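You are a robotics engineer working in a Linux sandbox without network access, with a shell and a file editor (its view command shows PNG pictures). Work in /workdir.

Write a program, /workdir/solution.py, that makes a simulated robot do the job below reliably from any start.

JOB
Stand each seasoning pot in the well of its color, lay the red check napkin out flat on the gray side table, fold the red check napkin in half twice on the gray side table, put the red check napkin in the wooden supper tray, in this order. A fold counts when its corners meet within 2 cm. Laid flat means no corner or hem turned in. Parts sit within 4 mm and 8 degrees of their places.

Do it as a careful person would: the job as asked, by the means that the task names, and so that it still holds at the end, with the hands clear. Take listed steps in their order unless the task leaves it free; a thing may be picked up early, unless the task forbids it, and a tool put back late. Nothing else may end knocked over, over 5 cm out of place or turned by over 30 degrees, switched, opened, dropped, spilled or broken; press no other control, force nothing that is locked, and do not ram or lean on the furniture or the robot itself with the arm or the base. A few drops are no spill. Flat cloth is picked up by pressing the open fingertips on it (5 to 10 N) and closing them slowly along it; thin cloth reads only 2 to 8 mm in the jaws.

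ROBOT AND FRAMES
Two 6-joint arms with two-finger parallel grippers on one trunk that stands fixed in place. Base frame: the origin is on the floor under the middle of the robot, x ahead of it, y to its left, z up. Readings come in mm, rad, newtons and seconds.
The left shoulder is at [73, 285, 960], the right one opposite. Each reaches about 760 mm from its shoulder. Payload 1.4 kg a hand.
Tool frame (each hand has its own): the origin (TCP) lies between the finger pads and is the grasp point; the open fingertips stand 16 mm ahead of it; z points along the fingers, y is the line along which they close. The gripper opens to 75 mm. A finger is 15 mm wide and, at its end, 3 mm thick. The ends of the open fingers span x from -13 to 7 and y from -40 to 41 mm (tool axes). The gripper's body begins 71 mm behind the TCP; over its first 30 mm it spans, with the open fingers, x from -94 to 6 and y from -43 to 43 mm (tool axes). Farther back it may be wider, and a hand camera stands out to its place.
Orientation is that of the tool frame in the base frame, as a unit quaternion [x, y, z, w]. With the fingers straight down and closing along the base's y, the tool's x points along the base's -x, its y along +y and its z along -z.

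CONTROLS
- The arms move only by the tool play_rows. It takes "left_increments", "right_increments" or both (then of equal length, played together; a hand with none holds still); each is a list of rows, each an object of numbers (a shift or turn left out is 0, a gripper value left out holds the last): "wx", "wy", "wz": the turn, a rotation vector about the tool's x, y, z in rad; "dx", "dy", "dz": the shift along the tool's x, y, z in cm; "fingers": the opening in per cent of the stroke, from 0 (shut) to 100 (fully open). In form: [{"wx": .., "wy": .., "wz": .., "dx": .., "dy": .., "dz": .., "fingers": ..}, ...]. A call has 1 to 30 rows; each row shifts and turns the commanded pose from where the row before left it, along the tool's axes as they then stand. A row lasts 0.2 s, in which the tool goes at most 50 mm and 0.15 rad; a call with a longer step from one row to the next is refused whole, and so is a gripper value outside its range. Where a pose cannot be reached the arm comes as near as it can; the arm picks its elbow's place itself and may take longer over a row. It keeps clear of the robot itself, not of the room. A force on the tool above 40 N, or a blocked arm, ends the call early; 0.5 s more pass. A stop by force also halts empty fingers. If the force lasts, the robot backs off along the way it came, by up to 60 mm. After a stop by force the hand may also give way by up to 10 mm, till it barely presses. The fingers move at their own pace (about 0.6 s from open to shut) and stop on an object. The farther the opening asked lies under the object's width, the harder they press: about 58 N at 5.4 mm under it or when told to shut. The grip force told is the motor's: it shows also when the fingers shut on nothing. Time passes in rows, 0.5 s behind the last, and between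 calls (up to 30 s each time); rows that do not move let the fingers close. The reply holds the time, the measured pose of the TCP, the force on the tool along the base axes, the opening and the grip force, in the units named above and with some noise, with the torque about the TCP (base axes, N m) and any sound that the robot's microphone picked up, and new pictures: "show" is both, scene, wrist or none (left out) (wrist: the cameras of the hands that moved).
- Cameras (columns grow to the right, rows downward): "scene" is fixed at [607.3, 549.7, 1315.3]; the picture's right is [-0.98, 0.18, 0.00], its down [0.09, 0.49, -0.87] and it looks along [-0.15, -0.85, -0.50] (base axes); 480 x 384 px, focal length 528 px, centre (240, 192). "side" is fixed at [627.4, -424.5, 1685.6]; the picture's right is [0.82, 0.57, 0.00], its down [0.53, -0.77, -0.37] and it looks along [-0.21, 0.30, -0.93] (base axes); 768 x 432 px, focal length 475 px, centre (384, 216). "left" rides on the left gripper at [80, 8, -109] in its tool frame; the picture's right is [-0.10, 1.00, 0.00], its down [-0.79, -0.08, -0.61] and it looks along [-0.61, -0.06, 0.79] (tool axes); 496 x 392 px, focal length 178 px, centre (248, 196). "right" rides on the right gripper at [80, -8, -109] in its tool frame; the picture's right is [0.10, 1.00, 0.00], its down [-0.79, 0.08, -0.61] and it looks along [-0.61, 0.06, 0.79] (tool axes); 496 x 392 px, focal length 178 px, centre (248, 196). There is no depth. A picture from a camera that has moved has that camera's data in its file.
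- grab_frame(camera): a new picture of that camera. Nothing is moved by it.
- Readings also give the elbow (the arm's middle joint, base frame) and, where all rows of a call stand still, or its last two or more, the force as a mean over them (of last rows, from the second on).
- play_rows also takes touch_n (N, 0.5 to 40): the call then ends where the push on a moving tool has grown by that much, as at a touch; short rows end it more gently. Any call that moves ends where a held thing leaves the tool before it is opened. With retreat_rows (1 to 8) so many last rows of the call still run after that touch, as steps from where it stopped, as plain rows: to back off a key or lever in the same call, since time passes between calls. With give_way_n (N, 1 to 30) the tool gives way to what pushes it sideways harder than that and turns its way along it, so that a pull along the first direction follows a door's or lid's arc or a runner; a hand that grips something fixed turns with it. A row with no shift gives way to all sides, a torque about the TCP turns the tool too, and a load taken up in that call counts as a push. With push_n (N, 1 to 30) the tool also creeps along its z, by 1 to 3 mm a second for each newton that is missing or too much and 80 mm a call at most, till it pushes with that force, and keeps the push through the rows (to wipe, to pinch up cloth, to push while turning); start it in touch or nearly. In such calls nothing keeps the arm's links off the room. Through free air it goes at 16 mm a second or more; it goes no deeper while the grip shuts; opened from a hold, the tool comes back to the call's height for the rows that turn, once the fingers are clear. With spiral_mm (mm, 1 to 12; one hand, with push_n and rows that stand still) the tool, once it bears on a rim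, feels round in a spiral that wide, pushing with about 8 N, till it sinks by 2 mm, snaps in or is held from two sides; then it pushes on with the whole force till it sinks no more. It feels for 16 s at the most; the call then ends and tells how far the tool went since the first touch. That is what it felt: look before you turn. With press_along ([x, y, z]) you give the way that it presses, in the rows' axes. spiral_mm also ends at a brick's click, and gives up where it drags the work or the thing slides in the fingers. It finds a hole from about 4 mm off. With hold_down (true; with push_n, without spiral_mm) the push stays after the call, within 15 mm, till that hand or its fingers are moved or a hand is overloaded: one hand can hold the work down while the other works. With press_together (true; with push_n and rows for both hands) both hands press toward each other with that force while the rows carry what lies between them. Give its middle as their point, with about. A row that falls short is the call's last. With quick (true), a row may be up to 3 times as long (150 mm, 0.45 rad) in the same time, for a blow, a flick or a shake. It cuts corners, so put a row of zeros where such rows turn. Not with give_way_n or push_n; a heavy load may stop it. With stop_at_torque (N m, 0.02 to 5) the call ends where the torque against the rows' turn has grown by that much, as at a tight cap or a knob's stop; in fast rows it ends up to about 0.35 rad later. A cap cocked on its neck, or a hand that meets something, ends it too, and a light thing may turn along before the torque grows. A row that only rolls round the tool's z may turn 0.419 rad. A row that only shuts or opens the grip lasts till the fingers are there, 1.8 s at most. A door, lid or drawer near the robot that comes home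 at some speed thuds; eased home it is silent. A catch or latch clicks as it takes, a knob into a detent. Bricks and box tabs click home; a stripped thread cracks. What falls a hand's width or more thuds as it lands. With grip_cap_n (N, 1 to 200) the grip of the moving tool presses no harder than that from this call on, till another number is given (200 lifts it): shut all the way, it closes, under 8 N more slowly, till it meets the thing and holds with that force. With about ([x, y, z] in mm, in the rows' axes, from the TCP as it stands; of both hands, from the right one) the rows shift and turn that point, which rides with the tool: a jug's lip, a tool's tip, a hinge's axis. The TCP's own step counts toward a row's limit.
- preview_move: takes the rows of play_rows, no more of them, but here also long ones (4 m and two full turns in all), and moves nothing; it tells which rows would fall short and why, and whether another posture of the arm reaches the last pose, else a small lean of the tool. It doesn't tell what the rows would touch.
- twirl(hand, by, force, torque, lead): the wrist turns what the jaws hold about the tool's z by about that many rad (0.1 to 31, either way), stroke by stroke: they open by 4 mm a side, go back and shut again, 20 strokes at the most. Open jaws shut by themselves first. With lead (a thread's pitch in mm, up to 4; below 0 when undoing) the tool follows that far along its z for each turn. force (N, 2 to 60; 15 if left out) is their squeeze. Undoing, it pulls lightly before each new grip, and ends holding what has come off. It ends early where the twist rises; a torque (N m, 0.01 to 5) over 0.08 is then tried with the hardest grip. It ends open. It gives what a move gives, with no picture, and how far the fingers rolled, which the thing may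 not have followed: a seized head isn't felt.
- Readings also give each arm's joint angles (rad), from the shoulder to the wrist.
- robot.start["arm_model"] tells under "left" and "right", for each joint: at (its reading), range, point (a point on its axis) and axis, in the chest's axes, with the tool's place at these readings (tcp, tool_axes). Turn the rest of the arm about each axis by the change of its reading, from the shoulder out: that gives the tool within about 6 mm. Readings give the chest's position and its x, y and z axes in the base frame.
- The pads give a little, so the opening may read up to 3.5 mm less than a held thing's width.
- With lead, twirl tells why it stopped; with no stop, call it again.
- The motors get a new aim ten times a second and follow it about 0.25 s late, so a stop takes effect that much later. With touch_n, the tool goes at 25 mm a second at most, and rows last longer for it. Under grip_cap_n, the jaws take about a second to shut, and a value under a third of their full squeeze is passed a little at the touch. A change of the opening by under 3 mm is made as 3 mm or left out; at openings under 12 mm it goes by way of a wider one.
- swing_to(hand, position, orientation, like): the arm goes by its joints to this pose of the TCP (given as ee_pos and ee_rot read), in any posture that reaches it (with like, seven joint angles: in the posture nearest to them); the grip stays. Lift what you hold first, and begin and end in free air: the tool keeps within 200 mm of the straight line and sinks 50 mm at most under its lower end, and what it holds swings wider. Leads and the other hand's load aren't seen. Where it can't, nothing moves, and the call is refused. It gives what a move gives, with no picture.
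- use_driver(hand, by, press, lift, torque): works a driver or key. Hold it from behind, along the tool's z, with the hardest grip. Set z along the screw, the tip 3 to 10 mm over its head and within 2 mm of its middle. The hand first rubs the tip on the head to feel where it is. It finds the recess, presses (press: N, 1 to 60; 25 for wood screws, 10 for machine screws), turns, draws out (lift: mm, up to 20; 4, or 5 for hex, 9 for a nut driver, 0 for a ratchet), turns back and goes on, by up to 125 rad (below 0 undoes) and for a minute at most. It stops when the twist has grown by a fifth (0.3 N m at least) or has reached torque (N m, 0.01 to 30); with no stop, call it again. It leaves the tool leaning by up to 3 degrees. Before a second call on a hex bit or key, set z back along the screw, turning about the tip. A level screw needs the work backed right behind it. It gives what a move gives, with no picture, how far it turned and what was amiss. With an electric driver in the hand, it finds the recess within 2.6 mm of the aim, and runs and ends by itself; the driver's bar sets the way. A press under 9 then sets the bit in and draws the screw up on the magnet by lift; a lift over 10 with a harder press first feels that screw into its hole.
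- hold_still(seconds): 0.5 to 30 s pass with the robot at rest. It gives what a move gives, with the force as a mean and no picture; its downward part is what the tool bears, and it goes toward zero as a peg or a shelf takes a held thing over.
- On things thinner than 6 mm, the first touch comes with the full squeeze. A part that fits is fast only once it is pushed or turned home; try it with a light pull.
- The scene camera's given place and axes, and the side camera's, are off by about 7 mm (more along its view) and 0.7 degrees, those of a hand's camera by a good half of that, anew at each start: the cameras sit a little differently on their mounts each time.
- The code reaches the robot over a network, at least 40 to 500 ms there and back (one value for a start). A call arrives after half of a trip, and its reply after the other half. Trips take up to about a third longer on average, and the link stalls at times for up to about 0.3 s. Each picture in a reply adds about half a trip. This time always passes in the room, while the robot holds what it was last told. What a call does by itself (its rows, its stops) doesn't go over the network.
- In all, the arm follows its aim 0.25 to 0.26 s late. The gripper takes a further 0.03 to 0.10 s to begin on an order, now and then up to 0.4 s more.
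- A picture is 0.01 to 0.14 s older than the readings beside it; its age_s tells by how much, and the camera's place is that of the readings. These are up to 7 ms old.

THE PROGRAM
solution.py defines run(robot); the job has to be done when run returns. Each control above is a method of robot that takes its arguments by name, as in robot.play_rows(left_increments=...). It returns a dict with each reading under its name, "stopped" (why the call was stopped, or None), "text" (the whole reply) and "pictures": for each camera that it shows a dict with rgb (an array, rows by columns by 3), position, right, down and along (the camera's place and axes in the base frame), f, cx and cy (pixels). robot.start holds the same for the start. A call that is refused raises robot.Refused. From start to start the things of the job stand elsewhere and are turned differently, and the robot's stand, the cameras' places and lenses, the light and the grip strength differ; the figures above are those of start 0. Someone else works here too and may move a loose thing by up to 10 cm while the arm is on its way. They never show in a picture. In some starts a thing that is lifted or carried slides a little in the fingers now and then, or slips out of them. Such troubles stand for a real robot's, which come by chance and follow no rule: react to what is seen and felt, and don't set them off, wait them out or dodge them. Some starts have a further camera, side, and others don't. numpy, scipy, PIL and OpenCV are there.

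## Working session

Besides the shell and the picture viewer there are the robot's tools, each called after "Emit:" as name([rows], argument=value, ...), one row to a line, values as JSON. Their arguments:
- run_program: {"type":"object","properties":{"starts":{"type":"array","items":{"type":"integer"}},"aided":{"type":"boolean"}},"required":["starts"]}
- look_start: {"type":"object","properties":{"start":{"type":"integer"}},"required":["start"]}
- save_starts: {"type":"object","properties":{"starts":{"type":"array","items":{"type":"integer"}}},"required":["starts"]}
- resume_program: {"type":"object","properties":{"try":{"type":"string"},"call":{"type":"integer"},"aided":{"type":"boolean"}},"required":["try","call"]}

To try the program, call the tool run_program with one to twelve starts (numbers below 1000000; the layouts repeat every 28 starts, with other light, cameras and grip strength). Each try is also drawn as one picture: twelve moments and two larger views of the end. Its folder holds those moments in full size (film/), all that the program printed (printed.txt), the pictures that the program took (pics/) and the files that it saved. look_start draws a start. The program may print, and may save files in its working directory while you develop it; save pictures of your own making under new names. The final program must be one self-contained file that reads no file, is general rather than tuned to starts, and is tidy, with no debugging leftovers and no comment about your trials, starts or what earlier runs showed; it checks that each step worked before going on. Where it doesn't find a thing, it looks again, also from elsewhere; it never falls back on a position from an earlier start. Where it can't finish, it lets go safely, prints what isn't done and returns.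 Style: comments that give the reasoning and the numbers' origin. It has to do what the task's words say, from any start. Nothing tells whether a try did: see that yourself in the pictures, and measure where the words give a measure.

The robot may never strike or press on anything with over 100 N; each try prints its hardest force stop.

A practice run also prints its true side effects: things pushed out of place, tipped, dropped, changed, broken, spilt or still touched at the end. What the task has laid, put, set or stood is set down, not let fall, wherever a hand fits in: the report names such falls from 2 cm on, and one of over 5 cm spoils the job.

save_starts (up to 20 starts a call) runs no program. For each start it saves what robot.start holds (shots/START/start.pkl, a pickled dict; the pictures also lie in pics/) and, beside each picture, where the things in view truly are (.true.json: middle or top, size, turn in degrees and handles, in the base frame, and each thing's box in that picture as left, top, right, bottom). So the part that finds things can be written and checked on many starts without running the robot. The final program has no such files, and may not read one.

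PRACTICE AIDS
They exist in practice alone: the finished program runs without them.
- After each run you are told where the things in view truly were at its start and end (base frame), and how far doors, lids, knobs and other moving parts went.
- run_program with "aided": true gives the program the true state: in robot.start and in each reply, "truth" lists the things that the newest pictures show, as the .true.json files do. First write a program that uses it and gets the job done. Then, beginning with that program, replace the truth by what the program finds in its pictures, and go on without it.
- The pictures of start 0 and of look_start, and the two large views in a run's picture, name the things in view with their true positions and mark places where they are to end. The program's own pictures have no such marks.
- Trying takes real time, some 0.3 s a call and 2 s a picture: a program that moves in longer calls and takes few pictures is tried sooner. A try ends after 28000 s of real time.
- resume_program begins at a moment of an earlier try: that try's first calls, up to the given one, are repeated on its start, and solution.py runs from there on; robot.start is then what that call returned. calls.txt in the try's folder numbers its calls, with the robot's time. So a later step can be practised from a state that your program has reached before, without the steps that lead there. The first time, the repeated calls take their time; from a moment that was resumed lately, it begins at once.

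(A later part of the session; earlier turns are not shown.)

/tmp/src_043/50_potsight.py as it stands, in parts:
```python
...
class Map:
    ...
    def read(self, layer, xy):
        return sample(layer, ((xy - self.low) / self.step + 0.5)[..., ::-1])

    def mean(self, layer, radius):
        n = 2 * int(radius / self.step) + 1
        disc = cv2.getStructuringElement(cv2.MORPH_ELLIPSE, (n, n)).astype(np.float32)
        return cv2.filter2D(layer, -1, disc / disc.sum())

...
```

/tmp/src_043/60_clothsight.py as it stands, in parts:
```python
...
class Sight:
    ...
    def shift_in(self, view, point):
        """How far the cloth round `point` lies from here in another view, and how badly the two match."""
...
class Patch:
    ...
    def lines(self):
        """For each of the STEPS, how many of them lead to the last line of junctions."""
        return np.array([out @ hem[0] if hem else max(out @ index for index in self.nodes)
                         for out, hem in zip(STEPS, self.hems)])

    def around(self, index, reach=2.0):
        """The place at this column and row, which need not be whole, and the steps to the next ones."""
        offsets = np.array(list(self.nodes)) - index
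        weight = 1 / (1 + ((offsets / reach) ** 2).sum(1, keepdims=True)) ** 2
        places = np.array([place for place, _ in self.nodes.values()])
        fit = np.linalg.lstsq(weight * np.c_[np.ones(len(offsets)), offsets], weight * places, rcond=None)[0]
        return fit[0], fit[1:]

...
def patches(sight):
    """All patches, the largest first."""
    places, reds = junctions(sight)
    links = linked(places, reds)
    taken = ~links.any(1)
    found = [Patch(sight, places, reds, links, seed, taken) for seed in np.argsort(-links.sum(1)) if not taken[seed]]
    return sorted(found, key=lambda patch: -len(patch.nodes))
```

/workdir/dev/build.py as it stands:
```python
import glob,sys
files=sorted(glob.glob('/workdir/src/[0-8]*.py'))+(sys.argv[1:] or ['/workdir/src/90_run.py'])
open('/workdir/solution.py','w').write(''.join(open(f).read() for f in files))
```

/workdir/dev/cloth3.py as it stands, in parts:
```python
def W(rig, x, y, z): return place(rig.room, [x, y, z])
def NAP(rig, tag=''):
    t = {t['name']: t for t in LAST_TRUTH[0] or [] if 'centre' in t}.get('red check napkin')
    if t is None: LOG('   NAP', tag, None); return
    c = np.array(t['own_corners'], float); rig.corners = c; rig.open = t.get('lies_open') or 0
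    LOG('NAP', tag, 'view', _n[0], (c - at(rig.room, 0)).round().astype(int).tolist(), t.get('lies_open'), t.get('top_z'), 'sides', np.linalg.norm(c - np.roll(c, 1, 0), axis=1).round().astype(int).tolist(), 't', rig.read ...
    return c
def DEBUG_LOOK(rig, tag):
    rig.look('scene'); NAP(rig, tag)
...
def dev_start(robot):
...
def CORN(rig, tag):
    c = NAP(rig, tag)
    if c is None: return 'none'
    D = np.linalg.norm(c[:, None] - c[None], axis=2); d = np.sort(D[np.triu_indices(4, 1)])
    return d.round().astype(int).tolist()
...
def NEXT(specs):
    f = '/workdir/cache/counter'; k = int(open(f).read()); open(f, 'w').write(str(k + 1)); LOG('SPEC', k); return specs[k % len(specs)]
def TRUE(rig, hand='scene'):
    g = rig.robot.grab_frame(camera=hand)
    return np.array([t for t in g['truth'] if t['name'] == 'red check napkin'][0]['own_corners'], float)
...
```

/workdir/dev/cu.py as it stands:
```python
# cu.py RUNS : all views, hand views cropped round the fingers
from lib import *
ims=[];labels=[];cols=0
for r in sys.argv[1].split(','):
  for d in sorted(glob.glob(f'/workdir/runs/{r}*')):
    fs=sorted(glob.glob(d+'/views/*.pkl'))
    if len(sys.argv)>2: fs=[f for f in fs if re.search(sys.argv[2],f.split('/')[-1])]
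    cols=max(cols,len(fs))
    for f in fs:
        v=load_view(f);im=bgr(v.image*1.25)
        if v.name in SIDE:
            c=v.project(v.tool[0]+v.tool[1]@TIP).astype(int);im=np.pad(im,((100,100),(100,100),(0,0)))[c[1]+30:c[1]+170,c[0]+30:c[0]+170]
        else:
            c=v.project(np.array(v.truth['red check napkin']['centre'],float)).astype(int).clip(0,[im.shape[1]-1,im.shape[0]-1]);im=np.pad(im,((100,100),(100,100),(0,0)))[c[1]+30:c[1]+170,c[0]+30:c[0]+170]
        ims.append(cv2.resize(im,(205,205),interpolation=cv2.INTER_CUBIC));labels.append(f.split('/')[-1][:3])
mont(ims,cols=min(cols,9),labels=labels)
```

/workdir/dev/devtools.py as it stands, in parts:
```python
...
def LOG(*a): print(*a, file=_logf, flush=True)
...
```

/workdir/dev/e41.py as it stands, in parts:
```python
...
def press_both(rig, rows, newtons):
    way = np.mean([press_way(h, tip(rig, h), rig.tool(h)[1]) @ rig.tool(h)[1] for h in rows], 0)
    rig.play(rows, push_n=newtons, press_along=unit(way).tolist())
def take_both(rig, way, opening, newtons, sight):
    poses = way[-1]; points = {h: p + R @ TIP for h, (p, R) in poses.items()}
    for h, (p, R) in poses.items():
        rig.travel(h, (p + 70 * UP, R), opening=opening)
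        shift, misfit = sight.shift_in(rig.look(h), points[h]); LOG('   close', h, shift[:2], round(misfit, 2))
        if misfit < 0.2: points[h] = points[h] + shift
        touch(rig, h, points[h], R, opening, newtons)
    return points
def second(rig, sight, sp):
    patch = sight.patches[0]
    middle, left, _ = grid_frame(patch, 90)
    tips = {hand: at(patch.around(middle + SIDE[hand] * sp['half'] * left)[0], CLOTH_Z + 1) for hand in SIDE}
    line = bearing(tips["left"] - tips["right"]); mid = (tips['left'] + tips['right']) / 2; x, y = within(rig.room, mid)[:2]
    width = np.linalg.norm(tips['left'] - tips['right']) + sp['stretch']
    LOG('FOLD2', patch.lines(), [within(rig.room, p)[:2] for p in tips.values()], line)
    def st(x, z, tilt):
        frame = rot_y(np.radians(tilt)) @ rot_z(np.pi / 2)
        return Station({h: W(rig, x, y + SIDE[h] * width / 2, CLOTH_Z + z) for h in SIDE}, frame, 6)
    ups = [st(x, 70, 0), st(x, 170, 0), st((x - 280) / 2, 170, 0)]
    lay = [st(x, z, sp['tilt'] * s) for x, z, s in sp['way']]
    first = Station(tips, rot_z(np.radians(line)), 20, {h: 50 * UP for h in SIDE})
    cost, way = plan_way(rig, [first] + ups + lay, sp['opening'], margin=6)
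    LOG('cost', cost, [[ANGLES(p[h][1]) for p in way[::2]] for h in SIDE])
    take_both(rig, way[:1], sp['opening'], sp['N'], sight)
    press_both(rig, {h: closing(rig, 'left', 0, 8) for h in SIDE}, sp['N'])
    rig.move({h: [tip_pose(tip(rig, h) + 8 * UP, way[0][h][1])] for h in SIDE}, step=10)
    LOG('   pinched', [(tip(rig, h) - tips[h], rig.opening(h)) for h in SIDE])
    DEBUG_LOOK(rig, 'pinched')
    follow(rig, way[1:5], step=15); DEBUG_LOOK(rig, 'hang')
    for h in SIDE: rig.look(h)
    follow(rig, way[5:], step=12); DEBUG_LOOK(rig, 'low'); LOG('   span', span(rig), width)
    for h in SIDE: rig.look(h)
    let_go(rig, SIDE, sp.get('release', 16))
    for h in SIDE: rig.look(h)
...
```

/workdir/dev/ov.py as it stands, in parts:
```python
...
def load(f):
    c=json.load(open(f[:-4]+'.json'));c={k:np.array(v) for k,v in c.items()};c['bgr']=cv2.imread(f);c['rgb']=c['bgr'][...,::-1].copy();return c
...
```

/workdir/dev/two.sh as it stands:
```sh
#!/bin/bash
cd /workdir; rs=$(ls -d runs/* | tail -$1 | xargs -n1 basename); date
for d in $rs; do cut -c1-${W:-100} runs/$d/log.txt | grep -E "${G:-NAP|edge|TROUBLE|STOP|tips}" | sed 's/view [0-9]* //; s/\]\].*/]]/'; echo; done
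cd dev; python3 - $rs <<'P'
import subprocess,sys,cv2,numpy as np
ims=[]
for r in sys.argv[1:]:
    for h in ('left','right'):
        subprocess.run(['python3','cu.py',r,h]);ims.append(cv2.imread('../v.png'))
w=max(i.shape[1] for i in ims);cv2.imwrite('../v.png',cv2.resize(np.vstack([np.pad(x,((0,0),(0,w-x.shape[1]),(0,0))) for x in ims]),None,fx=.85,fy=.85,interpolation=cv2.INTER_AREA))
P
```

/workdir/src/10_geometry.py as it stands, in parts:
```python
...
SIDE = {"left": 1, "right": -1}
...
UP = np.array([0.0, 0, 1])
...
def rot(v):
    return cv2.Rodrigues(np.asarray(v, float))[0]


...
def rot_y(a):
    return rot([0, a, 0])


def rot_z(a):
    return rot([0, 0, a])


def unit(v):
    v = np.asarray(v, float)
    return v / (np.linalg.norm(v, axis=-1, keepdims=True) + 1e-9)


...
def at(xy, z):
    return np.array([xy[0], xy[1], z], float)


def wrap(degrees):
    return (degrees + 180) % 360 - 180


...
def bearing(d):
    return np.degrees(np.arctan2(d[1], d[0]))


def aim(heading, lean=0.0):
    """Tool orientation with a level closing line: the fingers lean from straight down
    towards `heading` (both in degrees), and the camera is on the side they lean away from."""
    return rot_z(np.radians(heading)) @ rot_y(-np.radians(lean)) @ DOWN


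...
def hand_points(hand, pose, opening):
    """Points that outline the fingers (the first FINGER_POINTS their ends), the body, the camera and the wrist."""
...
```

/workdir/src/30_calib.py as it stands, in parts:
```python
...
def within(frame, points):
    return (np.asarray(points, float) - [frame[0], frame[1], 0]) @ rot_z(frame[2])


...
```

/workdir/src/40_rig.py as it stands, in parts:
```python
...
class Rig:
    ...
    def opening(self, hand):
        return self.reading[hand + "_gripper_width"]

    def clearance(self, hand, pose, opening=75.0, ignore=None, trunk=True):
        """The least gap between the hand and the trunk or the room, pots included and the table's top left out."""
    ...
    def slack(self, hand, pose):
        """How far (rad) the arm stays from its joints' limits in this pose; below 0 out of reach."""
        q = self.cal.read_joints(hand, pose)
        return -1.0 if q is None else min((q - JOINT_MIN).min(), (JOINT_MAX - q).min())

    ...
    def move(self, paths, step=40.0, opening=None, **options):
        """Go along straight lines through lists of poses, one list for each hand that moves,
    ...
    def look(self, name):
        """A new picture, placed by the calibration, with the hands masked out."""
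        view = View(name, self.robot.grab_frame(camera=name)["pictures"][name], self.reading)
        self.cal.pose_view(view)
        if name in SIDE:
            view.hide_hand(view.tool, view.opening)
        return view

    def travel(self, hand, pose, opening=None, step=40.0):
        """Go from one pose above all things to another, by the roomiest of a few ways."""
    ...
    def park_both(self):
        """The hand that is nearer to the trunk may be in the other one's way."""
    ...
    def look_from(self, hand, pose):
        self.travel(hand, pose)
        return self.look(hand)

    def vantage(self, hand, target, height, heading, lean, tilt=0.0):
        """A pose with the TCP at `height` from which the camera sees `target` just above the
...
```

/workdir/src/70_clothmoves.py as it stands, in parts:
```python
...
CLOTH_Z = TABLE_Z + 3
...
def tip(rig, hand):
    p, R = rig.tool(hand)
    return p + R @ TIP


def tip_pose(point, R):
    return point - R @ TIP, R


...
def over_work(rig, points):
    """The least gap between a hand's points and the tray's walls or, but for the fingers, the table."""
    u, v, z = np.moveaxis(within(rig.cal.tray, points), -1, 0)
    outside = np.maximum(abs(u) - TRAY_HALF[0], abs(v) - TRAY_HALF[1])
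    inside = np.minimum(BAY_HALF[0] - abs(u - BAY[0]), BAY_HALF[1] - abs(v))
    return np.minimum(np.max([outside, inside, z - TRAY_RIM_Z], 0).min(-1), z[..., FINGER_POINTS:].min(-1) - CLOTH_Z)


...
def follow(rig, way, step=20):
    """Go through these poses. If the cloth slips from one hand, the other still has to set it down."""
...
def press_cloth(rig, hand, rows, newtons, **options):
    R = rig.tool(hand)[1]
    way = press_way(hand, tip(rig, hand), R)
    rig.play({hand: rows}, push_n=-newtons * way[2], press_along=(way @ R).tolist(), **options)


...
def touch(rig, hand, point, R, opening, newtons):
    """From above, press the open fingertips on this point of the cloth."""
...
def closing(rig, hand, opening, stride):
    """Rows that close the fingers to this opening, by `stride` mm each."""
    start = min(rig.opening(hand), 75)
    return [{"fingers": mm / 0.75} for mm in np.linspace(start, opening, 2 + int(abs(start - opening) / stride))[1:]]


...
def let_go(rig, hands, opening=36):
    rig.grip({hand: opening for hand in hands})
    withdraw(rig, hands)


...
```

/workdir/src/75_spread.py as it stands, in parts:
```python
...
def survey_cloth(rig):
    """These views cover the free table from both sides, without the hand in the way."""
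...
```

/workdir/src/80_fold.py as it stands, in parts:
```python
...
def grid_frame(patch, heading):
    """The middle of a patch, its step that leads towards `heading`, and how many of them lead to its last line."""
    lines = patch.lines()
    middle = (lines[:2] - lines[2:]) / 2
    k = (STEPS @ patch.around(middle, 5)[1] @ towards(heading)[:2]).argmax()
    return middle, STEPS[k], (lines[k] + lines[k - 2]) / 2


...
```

Emit:
resume_program(try="083_start108", call=370, aided=true)

```text
start 108: the program ran to its end; ended at 671 s after 46 calls; force stops 0; side effects: none; picture: runs/086_start108/film.png
truly, at the start (base frame, mm): white seasoning pot middle [388.0, -359.0, 768.0], turned -174.0 degrees; black seasoning pot middle [417.0, -159.0, 768.0], turned 23.0 degrees; red seasoning pot middle [397.0, -442.0, 768.0], turned -106.0 degrees; green seasoning pot middle [351.0, -240.0, 768.0], turned 18.0 degrees; red check napkin middle [528.0, 26.0, 759.0], its own corners [[471.0, 19.0, 745.0], [530.0, -49.0, 741.0], [580.0, -23.0, 745.0], [505.0, 168.0, 742.0]], 23% lying open; gray side table top [535.0, 115.0, 740.0], turned -90.0 degrees; wooden supper tray top [607.0, -330.0, 745.0], turned -90.0 degrees; wooden supper tray middle [580.0, -330.0, 752.0], turned -90.0 degrees; piston ring middle [470.0, 220.0, 744.0], turned -90.0 degrees; hand wheel middle [397.0, 335.0, 747.0], turned -90.0 degrees; roll of ground lamb middle [560.0, 217.0, 777.0], turned -90.0 degrees; piston middle [475.0, 305.0, 757.0], turned -90.0 degrees; small ceramic coaster middle [560.0, 217.0, 743.0], turned 0.0 degrees; stuffer barrel middle [560.0, 299.0, 782.0], turned -90.0 degrees; stuffing nozzle middle [400.0, 432.0, 750.0], turned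 0.0 degrees
truly, at the end (base frame, mm): black seasoning pot middle [469.0, -302.0, 774.0], turned 23.0 degrees; red seasoning pot middle [470.0, -356.0, 774.0], turned -31.0 degrees; green seasoning pot middle [470.0, -411.0, 774.0], turned 18.0 degrees; red check napkin middle [482.0, 21.0, 749.0], its own corners [[371.0, 21.0, 741.0], [383.0, 46.0, 741.0], [424.0, -50.0, 741.0], [419.0, -55.0, 742.0]], 28% lying open; gray side table top [535.0, 115.0, 740.0], turned -90.0 degrees; wooden supper tray top [607.0, -330.0, 745.0], turned -90.0 degrees; roll of ground lamb middle [560.0, 217.0, 777.0], turned -90.0 degrees; small ceramic coaster middle [560.0, 217.0, 743.0], turned 0.0 degrees; piston ring middle [470.0, 220.0, 744.0], turned -90.0 degrees; stuffer barrel middle [560.0, 299.0, 782.0], turned -90.0 degrees; piston middle [475.0, 305.0, 757.0], turned -90.0 degrees; wooden supper tray middle [580.0, -330.0, 752.0], turned -90.0 degrees; hand wheel middle [397.0, 335.0, 747.0], turned -90.0 degrees; stuffer base middle [523.0, 435.0, 820.0], turned -90.0 degrees; leaflet middle [679.0, 435.0, 887.0], turned -90.0 degrees; stuffing nozzle middle [400.0, 432.0, 750.0], turned 0.0 degrees
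{'half': 4.2, 'opening': 44, 'N': 6, 'stretch': 0, 'tilt': 40, 'way': ((-280, 170, 0), (-280, 70, 0.5), (-240, 45, 1), (-160, 22, 1), (-50, 10, 1))} [6, 7] [7, 28, 89, 90, 104, 107]
```

Emit:
resume_program(try="083_start108", call=370, aided=true)

```text
start 108: the program ran to its end; ended at 667 s after 46 calls; force stops 0; side effects: none; picture: runs/087_start108/film.png
truly, at the start (base frame, mm): white seasoning pot middle [388.0, -359.0, 768.0], turned -174.0 degrees; black seasoning pot middle [417.0, -159.0, 768.0], turned 23.0 degrees; red seasoning pot middle [397.0, -442.0, 768.0], turned -106.0 degrees; green seasoning pot middle [351.0, -240.0, 768.0], turned 18.0 degrees; red check napkin middle [528.0, 26.0, 759.0], its own corners [[471.0, 19.0, 745.0], [530.0, -49.0, 741.0], [580.0, -23.0, 745.0], [505.0, 168.0, 742.0]], 23% lying open; gray side table top [535.0, 115.0, 740.0], turned -90.0 degrees; wooden supper tray top [607.0, -330.0, 745.0], turned -90.0 degrees; wooden supper tray middle [580.0, -330.0, 752.0], turned -90.0 degrees; piston ring middle [470.0, 220.0, 744.0], turned -90.0 degrees; hand wheel middle [397.0, 335.0, 747.0], turned -90.0 degrees; roll of ground lamb middle [560.0, 217.0, 777.0], turned -90.0 degrees; piston middle [475.0, 305.0, 757.0], turned -90.0 degrees; small ceramic coaster middle [560.0, 217.0, 743.0], turned 0.0 degrees; stuffer barrel middle [560.0, 299.0, 782.0], turned -90.0 degrees; stuffing nozzle middle [400.0, 432.0, 750.0], turned 0.0 degrees
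truly, at the end (base frame, mm): black seasoning pot middle [469.0, -302.0, 774.0], turned 23.0 degrees; red seasoning pot middle [470.0, -356.0, 774.0], turned -31.0 degrees; green seasoning pot middle [470.0, -411.0, 774.0], turned 18.0 degrees; red check napkin middle [461.0, 29.0, 748.0], its own corners [[355.0, 26.0, 741.0], [359.0, 24.0, 741.0], [404.0, -56.0, 741.0], [402.0, -58.0, 742.0]], 32% lying open; gray side table top [535.0, 115.0, 740.0], turned -90.0 degrees; wooden supper tray top [607.0, -330.0, 745.0], turned -90.0 degrees; roll of ground lamb middle [560.0, 217.0, 777.0], turned -90.0 degrees; small ceramic coaster middle [560.0, 217.0, 743.0], turned 0.0 degrees; piston ring middle [470.0, 220.0, 744.0], turned -90.0 degrees; stuffer barrel middle [560.0, 299.0, 782.0], turned -90.0 degrees; piston middle [475.0, 305.0, 757.0], turned -90.0 degrees; wooden supper tray middle [580.0, -330.0, 752.0], turned -90.0 degrees; hand wheel middle [397.0, 335.0, 747.0], turned -90.0 degrees; stuffer base middle [523.0, 435.0, 820.0], turned -90.0 degrees; leaflet middle [679.0, 435.0, 887.0], turned -90.0 degrees; stuffing nozzle middle [400.0, 432.0, 750.0], turned 0.0 degrees
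{'half': 4.2, 'opening': 34, 'N': 6, 'stretch': 0, 'tilt': 20, 'way': ((-280, 170, 0), (-280, 70, 0.5), (-240, 45, 1), (-160, 22, 1), (-50, 10, 1))} [6, 7] [3, 4, 92, 93, 96, 96]
```

```bash
cd /workdir && W=200 G='.' dev/two.sh 2
```

```text
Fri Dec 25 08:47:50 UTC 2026
CLOTH
SPEC 0
{'half': 4.2, 'opening': 44, 'N': 6, 'stretch': 0, 'tilt': 40, 'way': ((-280, 170, 0), (-280, 70, 0.5), (-240, 45, 1), (-160, 22, 1), (-50, 10, 1))}
NAP before [[-219, 261, 741], [62, 266, 741], [66, 260, 741], [-222, 258, 745]]
FOLD2 [ 1  4 17  4] [array([-68.2, 395.1]), array([-70.4, 266.9])] 89.02364373029364
cost 55.59045163826526 [[(-76, 36), (-90, 28), (-90, 20), (-90, 44), (-87, 25)], [(89, 36), (90, 44), (90, 52), (90, 62), (94, 40)]]
   close left [-4.5  2. ] 0.18
   pressed left [-72.7 397.1] (-77, 38) [-0.3 -4.8 -7.4] tilts [0.5 0.1] [0.02, 0.16, -0.03]
   close right [-7.5  9.5] 0.08
   pressed right [-77.9 276.4] (89, 37) [2.3 2.7 1.5] tilts [-0.3 -0.2] [-0.04, -0.1, 0.01]
   pinched [(array([-5.5, -4.2, -5.2]), 2.3), (array([-5.3, 12.8,  5.4]), 2.0)]
NAP pinched [[-204, 267, 741], [63, 278, 741], [53, 260, 741], [-184, 257, 745]]
NAP hang [[-292, 352, 733], [-275, 342, 741], [-279, 264, 789], [-290, 268, 787]]
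NAP low [[-213, 355, 741], [-201, 380, 741], [-167, 286, 741], [-169, 275, 744]]
   span 122.77796855631195 128.2400347978121
NAP done [[-214, 353, 741], [-202, 378, 741], [-161, 282, 741], [-166, 277, 742]]

CLOTH
SPEC 1
{'half': 4.2, 'opening': 34, 'N': 6, 'stretch': 0, 'tilt': 20, 'way': ((-280, 170, 0), (-280, 70, 0.5), (-240, 45, 1), (-160, 22, 1), (-50, 10, 1))}
NAP before [[-219, 261, 741], [62, 266, 741], [66, 260, 741], [-222, 258, 745]]
FOLD2 [ 1  4 17  4] [array([-68.3, 394.8]), array([-70.5, 266.7])] 88.9981044093514
cost 39.74410113117963 [[(-76, 36), (-90, 28), (-90, 20), (-90, 28), (-83, 27)], [(89, 36), (90, 44), (90, 52), (90, 55), (87, 39)]]
   close left [-4.4  2.8] 0.17
   pressed left [-72.7 397.6] (-76, 37) [-0.8 -2.9 -7.2] tilts [ 0.4 -0.1] [0.01, 0.08, 0.02]
   close right [-7.5 12. ] 0.09
   pressed right [-78.  278.7] (89, 37) [2.4 2.6 1.8] tilts [-0.1] [-0.02, -0.04, -0.04]
   pinched [(array([-4.5, -2.2, -5.7]), 1.8), (array([-5.3, 14.4,  3.8]), 1.7)]
NAP pinched [[-211, 275, 741], [63, 273, 741], [53, 257, 741], [-207, 270, 745]]
NAP hang [[-291, 350, 732], [-283, 359, 728], [-275, 278, 774], [-286, 283, 773]]
NAP low [[-231, 359, 741], [-226, 357, 741], [-185, 274, 741], [-186, 273, 743]]
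   span 124.31683263673177 128.07337328116694
NAP done [[-230, 358, 741], [-226, 356, 741], [-181, 276, 741], [-183, 274, 742]]
```

View /workdir/v.png

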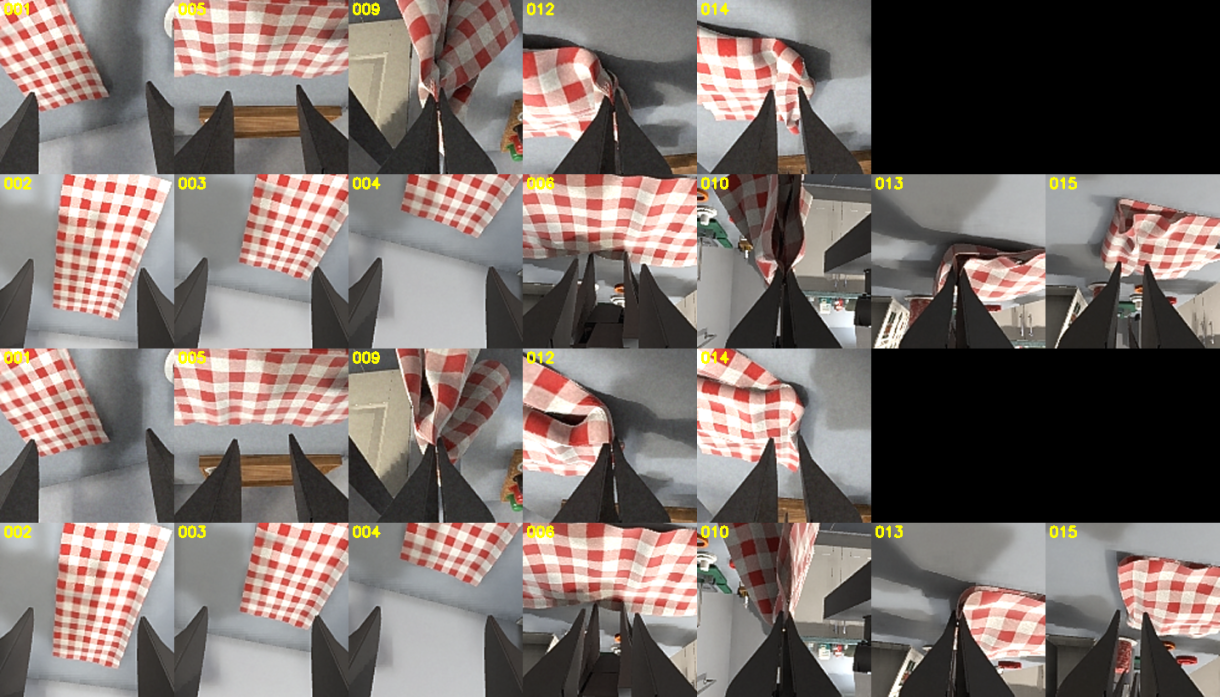

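```bash
cd /workdir && python3 - <<'EOF'
s=open('dev/e41.py').read()
s=s.replace("""    take_both(rig, way[:1], sp['opening'], sp['N'], sight)
    press_both(rig, {h: closing(rig, 'left', 0, 8) for h in SIDE}, sp['N'])
""","""    if sp.get('first'):
        pts = take_both(rig, [{'left': way[0]['left']}], sp['opening'], sp['N'], sight)
        p, R = way[0]['right']; rig.travel('right', (p + 70 * UP, R), opening=sp['opening'])
        shift, misfit = sight.shift_in(rig.look('right'), tips['right']); LOG('   close', shift[:2], misfit)
        press_cloth(rig, 'left', closing(rig, 'left', 0, 8), sp['N'])
        rig.move({'left': [tip_pose(pts['left'] + sp['first'] * UP, way[0]['left'][1])]}, step=10); DEBUG_LOOK(rig, 'first'); rig.look('right')
        touch(rig, 'right', tips['right'] + shift, R, sp['opening'], sp['N'])
        press_cloth(rig, 'right', closing(rig, 'right', 0, 8), sp['N'])
    else:
        take_both(rig, way[:1], sp['opening'], sp['N'], sight)
        press_both(rig, {h: closing(rig, 'left', 0, 8) for h in SIDE}, sp['N'])
""")
open('dev/e41.py','w').write(s)
EOF
python3 dev/build.py dev/devtools.py dev/cloth3.py dev/e41.py
cat > cache/specs <<'EOF'
[dict(dict(half=4.2, opening=73, N=10, stretch=0, tilt=30, way=((-280,170,0),(-280,70,.5),(-240,45,1),(-160,22,1),(-50,10,1))), **d) for d in (dict(), dict(first=30), dict(opening=56, N=16))]
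EOF
echo 0 > cache/counter
```

```text
(no output)
```

Emit:
resume_program(try="083_start108", call=370, aided=true)

```text
start 108: the program ran to its end; ended at 669 s after 46 calls; force stops 0; side effects: none; picture: runs/088_start108/film.png
truly, at the start (base frame, mm): white seasoning pot middle [388.0, -359.0, 768.0], turned -174.0 degrees; black seasoning pot middle [417.0, -159.0, 768.0], turned 23.0 degrees; red seasoning pot middle [397.0, -442.0, 768.0], turned -106.0 degrees; green seasoning pot middle [351.0, -240.0, 768.0], turned 18.0 degrees; red check napkin middle [528.0, 26.0, 759.0], its own corners [[471.0, 19.0, 745.0], [530.0, -49.0, 741.0], [580.0, -23.0, 745.0], [505.0, 168.0, 742.0]], 23% lying open; gray side table top [535.0, 115.0, 740.0], turned -90.0 degrees; wooden supper tray top [607.0, -330.0, 745.0], turned -90.0 degrees; wooden supper tray middle [580.0, -330.0, 752.0], turned -90.0 degrees; piston ring middle [470.0, 220.0, 744.0], turned -90.0 degrees; hand wheel middle [397.0, 335.0, 747.0], turned -90.0 degrees; roll of ground lamb middle [560.0, 217.0, 777.0], turned -90.0 degrees; piston middle [475.0, 305.0, 757.0], turned -90.0 degrees; small ceramic coaster middle [560.0, 217.0, 743.0], turned 0.0 degrees; stuffer barrel middle [560.0, 299.0, 782.0], turned -90.0 degrees; stuffing nozzle middle [400.0, 432.0, 750.0], turned 0.0 degrees
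truly, at the end (base frame, mm): white seasoning pot middle [469.0, -249.0, 774.0], turned 171.0 degrees; black seasoning pot middle [469.0, -302.0, 774.0], turned 23.0 degrees; red seasoning pot middle [470.0, -356.0, 774.0], turned -31.0 degrees; green seasoning pot middle [470.0, -411.0, 774.0], turned 18.0 degrees; red check napkin middle [537.0, 26.0, 748.0], its own corners [[415.0, -5.0, 741.0], [614.0, -62.0, 741.0], [606.0, -75.0, 741.0], [417.0, -8.0, 746.0]], 36% lying open; gray side table top [535.0, 115.0, 740.0], turned -90.0 degrees; wooden supper tray top [607.0, -330.0, 745.0], turned -90.0 degrees; roll of ground lamb middle [560.0, 217.0, 777.0], turned -90.0 degrees; small ceramic coaster middle [560.0, 217.0, 743.0], turned 0.0 degrees; piston ring middle [470.0, 220.0, 744.0], turned -90.0 degrees; stuffer barrel middle [560.0, 299.0, 782.0], turned -90.0 degrees; piston middle [475.0, 305.0, 757.0], turned -90.0 degrees; wooden supper tray middle [580.0, -330.0, 752.0], turned -90.0 degrees; hand wheel middle [397.0, 335.0, 747.0], turned -90.0 degrees; stuffer base middle [523.0, 435.0, 820.0], turned -90.0 degrees; leaflet middle [679.0, 435.0, 887.0], turned -90.0 degrees
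{'half': 4.2, 'opening': 73, 'N': 10, 'stretch': 0, 'tilt': 30, 'way': ((-280, 170, 0), (-280, 70, 0.5), (-240, 45, 1), (-160, 22, 1), (-50, 10, 1))} [6, 7] [6, 15, 201, 203, 204, 207]
```

Emit:
resume_program(try="083_start108", call=370, aided=true)

```text
start 108: the program ran to its end; ended at 676 s after 48 calls; force stops 0; side effects: none; picture: runs/089_start108/film.png
truly, at the start (base frame, mm): white seasoning pot middle [388.0, -359.0, 768.0], turned -174.0 degrees; black seasoning pot middle [417.0, -159.0, 768.0], turned 23.0 degrees; red seasoning pot middle [397.0, -442.0, 768.0], turned -106.0 degrees; green seasoning pot middle [351.0, -240.0, 768.0], turned 18.0 degrees; red check napkin middle [528.0, 26.0, 759.0], its own corners [[471.0, 19.0, 745.0], [530.0, -49.0, 741.0], [580.0, -23.0, 745.0], [505.0, 168.0, 742.0]], 23% lying open; gray side table top [535.0, 115.0, 740.0], turned -90.0 degrees; wooden supper tray top [607.0, -330.0, 745.0], turned -90.0 degrees; wooden supper tray middle [580.0, -330.0, 752.0], turned -90.0 degrees; piston ring middle [470.0, 220.0, 744.0], turned -90.0 degrees; hand wheel middle [397.0, 335.0, 747.0], turned -90.0 degrees; roll of ground lamb middle [560.0, 217.0, 777.0], turned -90.0 degrees; piston middle [475.0, 305.0, 757.0], turned -90.0 degrees; small ceramic coaster middle [560.0, 217.0, 743.0], turned 0.0 degrees; stuffer barrel middle [560.0, 299.0, 782.0], turned -90.0 degrees; stuffing nozzle middle [400.0, 432.0, 750.0], turned 0.0 degrees
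truly, at the end (base frame, mm): white seasoning pot middle [469.0, -249.0, 774.0], turned 171.0 degrees; black seasoning pot middle [469.0, -302.0, 774.0], turned 23.0 degrees; red seasoning pot middle [470.0, -356.0, 774.0], turned -31.0 degrees; green seasoning pot middle [470.0, -411.0, 774.0], turned 18.0 degrees; red check napkin middle [469.0, 42.0, 749.0], its own corners [[373.0, 46.0, 741.0], [383.0, 52.0, 741.0], [374.0, 30.0, 741.0], [369.0, 44.0, 744.0]], 26% lying open; gray side table top [535.0, 115.0, 740.0], turned -90.0 degrees; wooden supper tray top [607.0, -330.0, 745.0], turned -90.0 degrees; roll of ground lamb middle [560.0, 217.0, 777.0], turned -90.0 degrees; small ceramic coaster middle [560.0, 217.0, 743.0], turned 0.0 degrees; piston ring middle [470.0, 220.0, 744.0], turned -90.0 degrees; stuffer barrel middle [560.0, 299.0, 782.0], turned -90.0 degrees; piston middle [475.0, 305.0, 757.0], turned -90.0 degrees; wooden supper tray middle [580.0, -330.0, 752.0], turned -90.0 degrees; hand wheel middle [397.0, 335.0, 747.0], turned -90.0 degrees; stuffer base middle [523.0, 435.0, 820.0], turned -90.0 degrees; leaflet middle [679.0, 435.0, 887.0], turned -90.0 degrees
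{'half': 4.2, 'opening': 73, 'N': 10, 'stretch': 0, 'tilt': 30, 'way': ((-280, 170, 0), (-280, 70, 0.5), (-240, 45, 1), (-160, 22, 1), (-50, 10, 1)), 'first': 30} [6, 7] [5, 12, 15, 16, 16, 24]
```

Emit:
resume_program(try="083_start108", call=370, aided=true)

```text
start 108: the program ran to its end; ended at 673 s after 47 calls; force stops 0; side effects: none; picture: runs/090_start108/film.png
truly, at the start (base frame, mm): white seasoning pot middle [388.0, -359.0, 768.0], turned -174.0 degrees; black seasoning pot middle [417.0, -159.0, 768.0], turned 23.0 degrees; red seasoning pot middle [397.0, -442.0, 768.0], turned -106.0 degrees; green seasoning pot middle [351.0, -240.0, 768.0], turned 18.0 degrees; red check napkin middle [528.0, 26.0, 759.0], its own corners [[471.0, 19.0, 745.0], [530.0, -49.0, 741.0], [580.0, -23.0, 745.0], [505.0, 168.0, 742.0]], 23% lying open; gray side table top [535.0, 115.0, 740.0], turned -90.0 degrees; wooden supper tray top [607.0, -330.0, 745.0], turned -90.0 degrees; wooden supper tray middle [580.0, -330.0, 752.0], turned -90.0 degrees; piston ring middle [470.0, 220.0, 744.0], turned -90.0 degrees; hand wheel middle [397.0, 335.0, 747.0], turned -90.0 degrees; roll of ground lamb middle [560.0, 217.0, 777.0], turned -90.0 degrees; piston middle [475.0, 305.0, 757.0], turned -90.0 degrees; small ceramic coaster middle [560.0, 217.0, 743.0], turned 0.0 degrees; stuffer barrel middle [560.0, 299.0, 782.0], turned -90.0 degrees; stuffing nozzle middle [400.0, 432.0, 750.0], turned 0.0 degrees
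truly, at the end (base frame, mm): white seasoning pot middle [469.0, -249.0, 774.0], turned 171.0 degrees; black seasoning pot middle [469.0, -302.0, 774.0], turned 23.0 degrees; red seasoning pot middle [470.0, -356.0, 774.0], turned -31.0 degrees; green seasoning pot middle [470.0, -411.0, 774.0], turned 18.0 degrees; red check napkin middle [484.0, -8.0, 748.0], its own corners [[414.0, -82.0, 741.0], [387.0, -23.0, 742.0], [426.0, -78.0, 741.0], [413.0, -82.0, 744.0]], 25% lying open; gray side table top [535.0, 115.0, 740.0], turned -90.0 degrees; wooden supper tray top [607.0, -330.0, 745.0], turned -90.0 degrees; roll of ground lamb middle [560.0, 217.0, 777.0], turned -90.0 degrees; small ceramic coaster middle [560.0, 217.0, 743.0], turned 0.0 degrees; piston ring middle [470.0, 220.0, 744.0], turned -90.0 degrees; stuffer barrel middle [560.0, 299.0, 782.0], turned -90.0 degrees; piston middle [475.0, 305.0, 757.0], turned -90.0 degrees; wooden supper tray middle [580.0, -330.0, 752.0], turned -90.0 degrees; hand wheel middle [397.0, 335.0, 747.0], turned -90.0 degrees; stuffer base middle [523.0, 435.0, 820.0], turned -90.0 degrees; leaflet middle [679.0, 435.0, 887.0], turned -90.0 degrees
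{'half': 4.2, 'opening': 56, 'N': 16, 'stretch': 0, 'tilt': 30, 'way': ((-280, 170, 0), (-280, 70, 0.5), (-240, 45, 1), (-160, 22, 1), (-50, 10, 1))} [6, 7] [3, 13, 14, 65, 65, 67]
```

```bash
cd /workdir && W=130 G='NAP [pfhld]|pinched|close|STOP' dev/two.sh 3
```

```text
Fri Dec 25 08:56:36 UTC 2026
   close left [-4.5  3. ] 0.18
   close right [-6.2  8.6] 0.09
   STOP ['left', 'right'] stopped in row 9 (right hand): the held thing left the tool; the commanded pose is now the 648.2
   pinched [(array([-7.3, -9. , -2.4]), 7.3), (array([ 3.3, 18.5, 10.5]), 6.0)]
NAP pinched [[-184, 254, 741], [47, 262, 741], [47, 253, 741], [-180, 252, 746]]
NAP hang [[-182, 312, 741], [31, 276, 741], [24, 262, 741], [-180, 310, 746]]
NAP low [[-174, 323, 741], [30, 272, 741], [22, 259, 741], [-172, 321, 746]]
NAP done [[-170, 327, 741], [29, 270, 741], [21, 257, 741], [-168, 324, 746]]

   close left [-4.5  2. ] 0.17
   close [-5.5  7.5] 0.09386510407534755
NAP first [[-198, 295, 741], [54, 291, 741], [59, 285, 741], [-203, 294, 745]]
   STOP ['right'] stopped in row 4 (right hand): the held thing left the tool; the commanded pose is now the 651.1
   pinched [(array([-9.9, 11.9, 24. ]), 2.4), (array([ 1.9, 11.8,  7.6]), 38.8)]
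NAP pinched [[-191, 289, 741], [53, 296, 741], [53, 286, 741], [-192, 286, 746]]
NAP hang [[-295, 375, 750], [-279, 353, 751], [-274, 343, 745], [-301, 381, 750]]
NAP low [[-212, 378, 741], [-202, 384, 741], [-211, 362, 741], [-216, 376, 744]]
NAP done [[-212, 378, 741], [-202, 384, 741], [-211, 362, 741], [-216, 376, 744]]

   close left [-3.9  2.4] 0.18
   close right [-5.3  6.7] 0.08
   pinched [(array([ -5.9, -12.8,  -8.7]), 6.1), (array([ 4.5, 21. ,  0.1]), 7.0)]
NAP pinched [[-180, 247, 741], [56, 275, 741], [56, 267, 741], [-180, 245, 747]]
NAP hang [[-287, 250, 785], [-275, 274, 758], [-289, 245, 786], [-291, 250, 790]]
NAP low [[-166, 251, 741], [-196, 310, 741], [-156, 256, 741], [-164, 251, 745]]
NAP done [[-171, 250, 741], [-198, 309, 742], [-159, 254, 741], [-172, 250, 744]]
```

View /workdir/v.png

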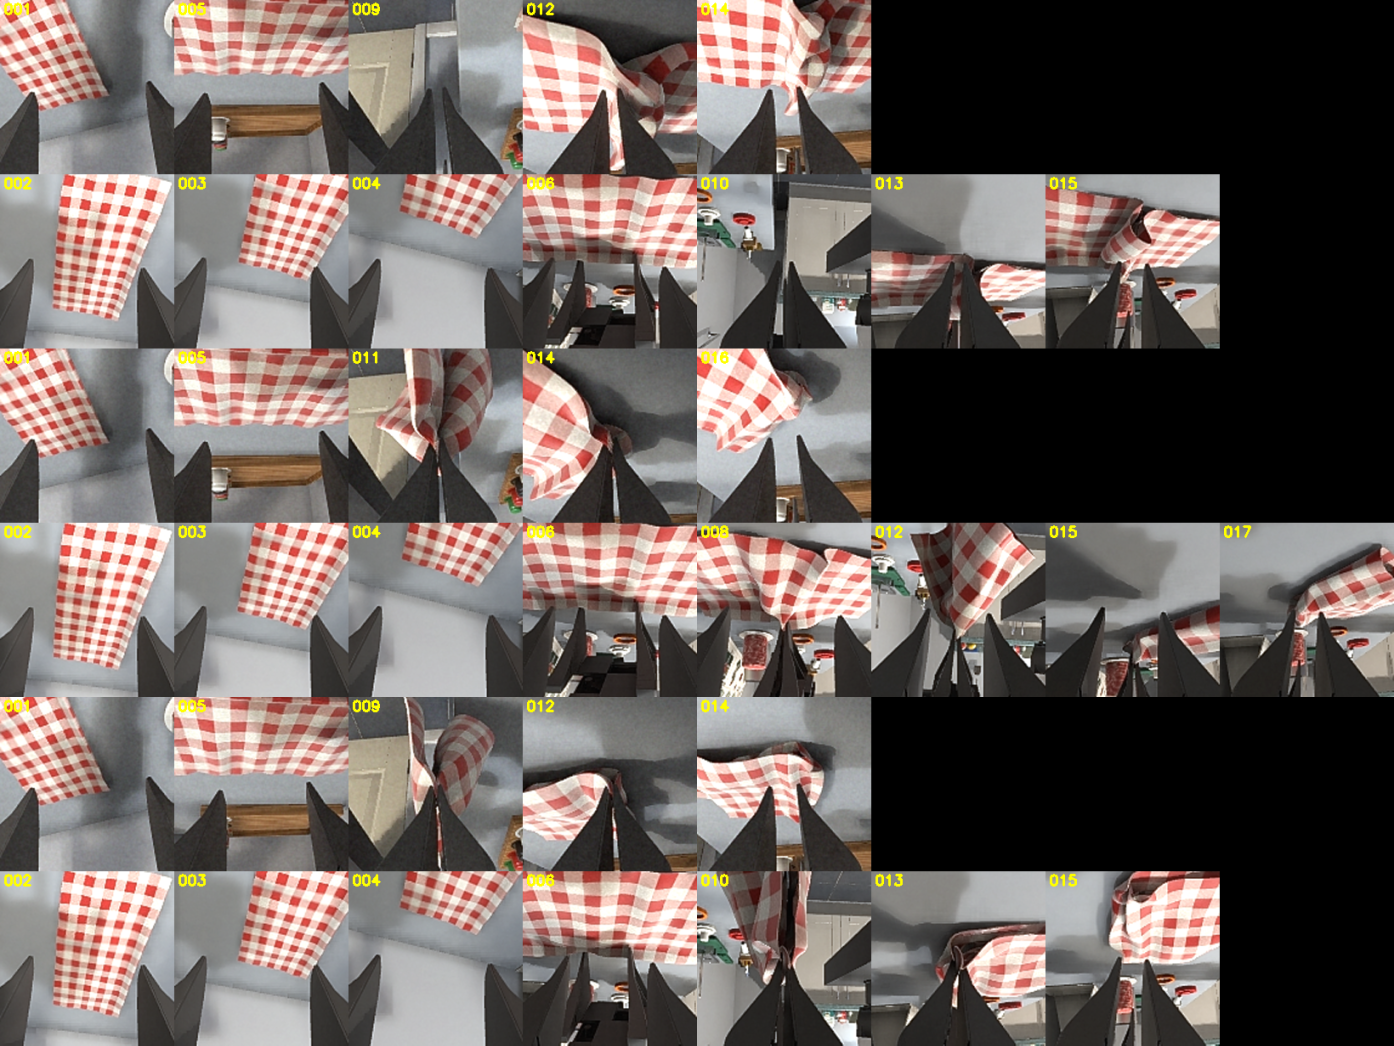

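```bash
cd /workdir && ls runs/089_start108/film | tail -4; python3 - <<'EOF'
import cv2,numpy as np,pickle,glob
ims=[]
for r in ('089','090'):
    for f in sorted(glob.glob(f'runs/{r}_start108/views/*'))[-9:]:
        d=pickle.load(open(f,'rb')); 
        if d['name']=='scene' or f.split('/')[-1][:3] in ('016','017','014','015'): ims.append(cv2.resize(d['picture']['rgb'][...,::-1],(400,320)))
print(len(ims))
while len(ims)%4: ims.append(0*ims[0])
cv2.imwrite('v.png',np.vstack([np.hstack(ims[i:i+4]) for i in range(0,len(ims),4)]))
EOF
```

```text
08_666s.png
09_676s.png
10_676s.png
11_676s.png
12
```

View /workdir/v.png

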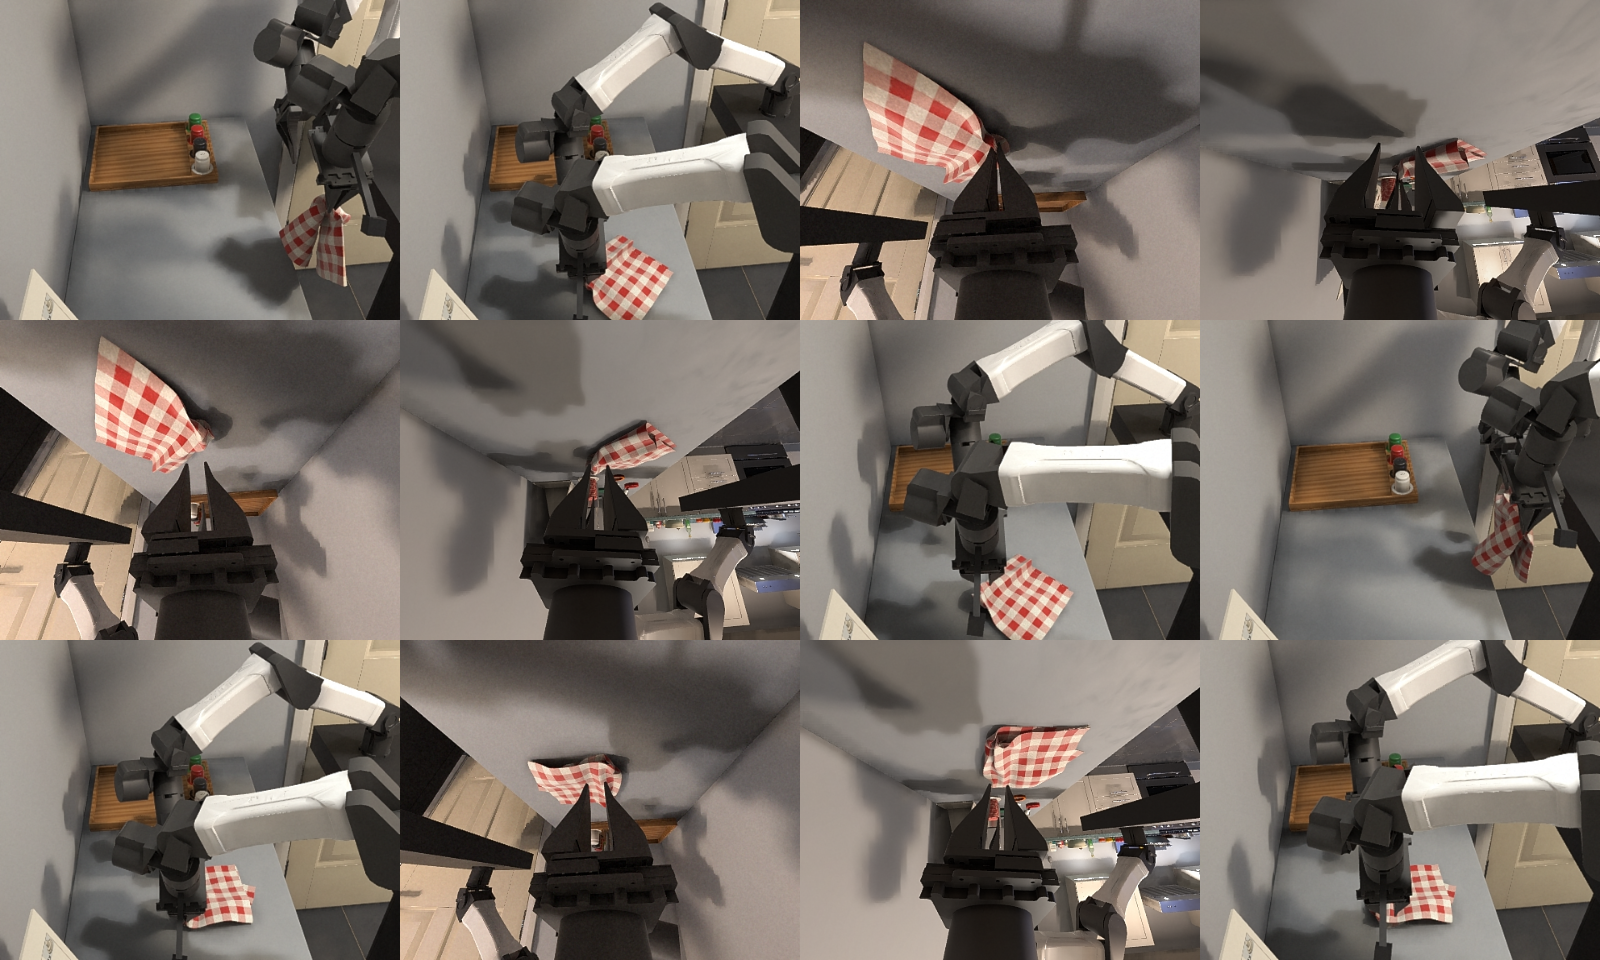

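```bash
cd /workdir && cat > dev/e42.py <<'EOF'
CAL_RUN = '076'
def press_way(hand, point, R):
    lean = at(R[:, 2], 0)
    return unit(-UP - unit(lean) * np.tan(0.8 * np.arcsin(np.linalg.norm(lean))))
def shut(rig, hand, newtons, stride=8):
    for _ in range(4):
        press_cloth(rig, hand, closing(rig, hand, 0, stride), newtons)
        if not rig.reading['stopped']: break
def centre_fold(rig, sight, sp):
    patch = sight.patches[0]; hand = sp['hand']
    hemside = TRUE(rig).mean(0) - at(sight.points.mean(0), 0)
    middle, step, half = grid_frame(patch, bearing(hemside))
    point, steps = patch.around(middle - (half - 1) * step, 3); inward = unit(at(step @ steps, 0))
    point = at(point, CLOTH_Z + 1)
    edge = point - inward * (sight.read(sight.cloth, point - np.arange(80)[:, None] * inward) > 0.5).sum()
    point = edge + sp['inset'] * inward
    LOG('FOLD2', patch.lines(), within(rig.room, point)[:2], bearing(inward))
    R0 = aim(bearing(inward), sp['lean']) if sp['front'] else aim(bearing(inward) + 180, -sp['lean'])
    turn = wrap(sp['to'] - bearing(inward)); x, y = within(rig.room, point)[:2]; Y = sp['y']
    def pose(x, y, z, a, b, c):
        R = rot_y(np.radians(c * sp['tilt'])) @ rot_z(np.radians(b * turn)) @ rot(np.radians(a * sp['droop']) * np.cross(UP, inward)) @ R0
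        return {hand: tip_pose(W(rig, x, y, CLOTH_Z + z), R)}
    dx, dy = inward[:2]
    way = [pose(x + 10 * dx, y + 10 * dy, 60, .4, 0, 0), pose(x + 35 * dx, y + 35 * dy, 140, .8, 0, 0), pose(x + 60 * dx, y + 60 * dy, 235, 1, 0, 0),
           pose((x + 60 * dx - 285) / 2, Y, 235, 1, .5, 0)] + [pose(x, Y, z, 1, 1, c) for x, z, c in sp['way']]
    LOG('   slack', [round(rig.slack(hand, w[hand]), 2) for w in way], [int(rig.clearance(hand, w[hand], 10)) for w in way], [int(over_work(rig, hand_points(hand, w[hand], 10))) for w in way])
    rig.travel(hand, tip_pose(point + 70 * UP, R0), opening=sp['opening'])
    shift, misfit = sight.shift_in(rig.look(hand), point); LOG('   close', shift[:2], round(misfit, 2))
    point = point + shift * (misfit < 0.2)
    touch(rig, hand, point, R0, sp['opening'], sp['N']); shut(rig, hand, sp['N'])
    rig.move({hand: [tip_pose(tip(rig, hand) + 8 * UP, R0)]}, step=10)
    LOG('   pinched', tip(rig, hand) - point, rig.opening(hand)); rig.look(hand)
    follow(rig, way[:5], step=15); DEBUG_LOOK(rig, 'hang'); rig.look(hand)
    follow(rig, way[5:], step=12); DEBUG_LOOK(rig, 'low')
    let_go(rig, [hand], sp.get('release', 16))
def run(robot):
    rig = dev_start(robot)
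    sp = NEXT(eval(open('/workdir/cache/specs').read())); LOG(sp)
    sight = survey_cloth(rig); a = CORN(rig, 'before')
    centre_fold(rig, sight, sp)
    rig.park_both(); rig.look_from('right', rig.vantage('right', W(rig, -120, sp['y'], 740), 900, 5, 0))
    print({k: v for k, v in sp.items() if k != 'way'}, a[:2], CORN(rig, 'done'))
EOF
python3 dev/build.py dev/devtools.py dev/cloth3.py dev/e42.py
cat > cache/specs <<'EOF'
[dict(dict(hand='right', front=False, lean=0, inset=14, droop=45, to=-90, y=300, opening=56, N=7, tilt=35, way=((-285,235,0),(-285,80,.5),(-240,45,1),(-140,22,1),(-10,10,1))), **d) for d in (dict(), dict(opening=44, droop=25), dict(opening=73))]
EOF
echo 0 > cache/counter
cat > dev/full.sh <<'EOF'
#!/bin/bash
# full.sh N [first view]: logs and whole pictures of the last N runs
cd /workdir; rs=$(ls -d runs/* | tail -$1); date
for d in $rs; do cut -c1-${W:-130} $d/log.txt | grep -E "${G:-NAP [hld]|TROUBLE|STOP|slack|pinched|close|TEXT}" | sed 's/view [0-9]* //; s/\]\] .*/]]/'; echo; done
python3 - ${2:-5} $rs <<'P'
import cv2,numpy as np,pickle,glob,sys
rows=[]
for r in sys.argv[2:]:
    ims=[]
    for f in sorted(glob.glob(f'{r}/views/*'))[int(sys.argv[1]):]:
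        d=pickle.load(open(f,'rb')); im=d['picture']['rgb'][...,::-1]
        im=im[20:300,90:406] if d['name'] in('left','right') else im[70:384,90:444]
        ims.append(cv2.resize(im,(237,210),interpolation=cv2.INTER_AREA))
    rows.append(np.hstack(ims[-7:]))
w=max(r.shape[1] for r in rows); cv2.imwrite('v.png',np.vstack([np.pad(x,((0,0),(0,w-x.shape[1]),(0,0))) for x in rows]))
P
EOF
chmod +x dev/full.sh
```

```text
(no output)
```

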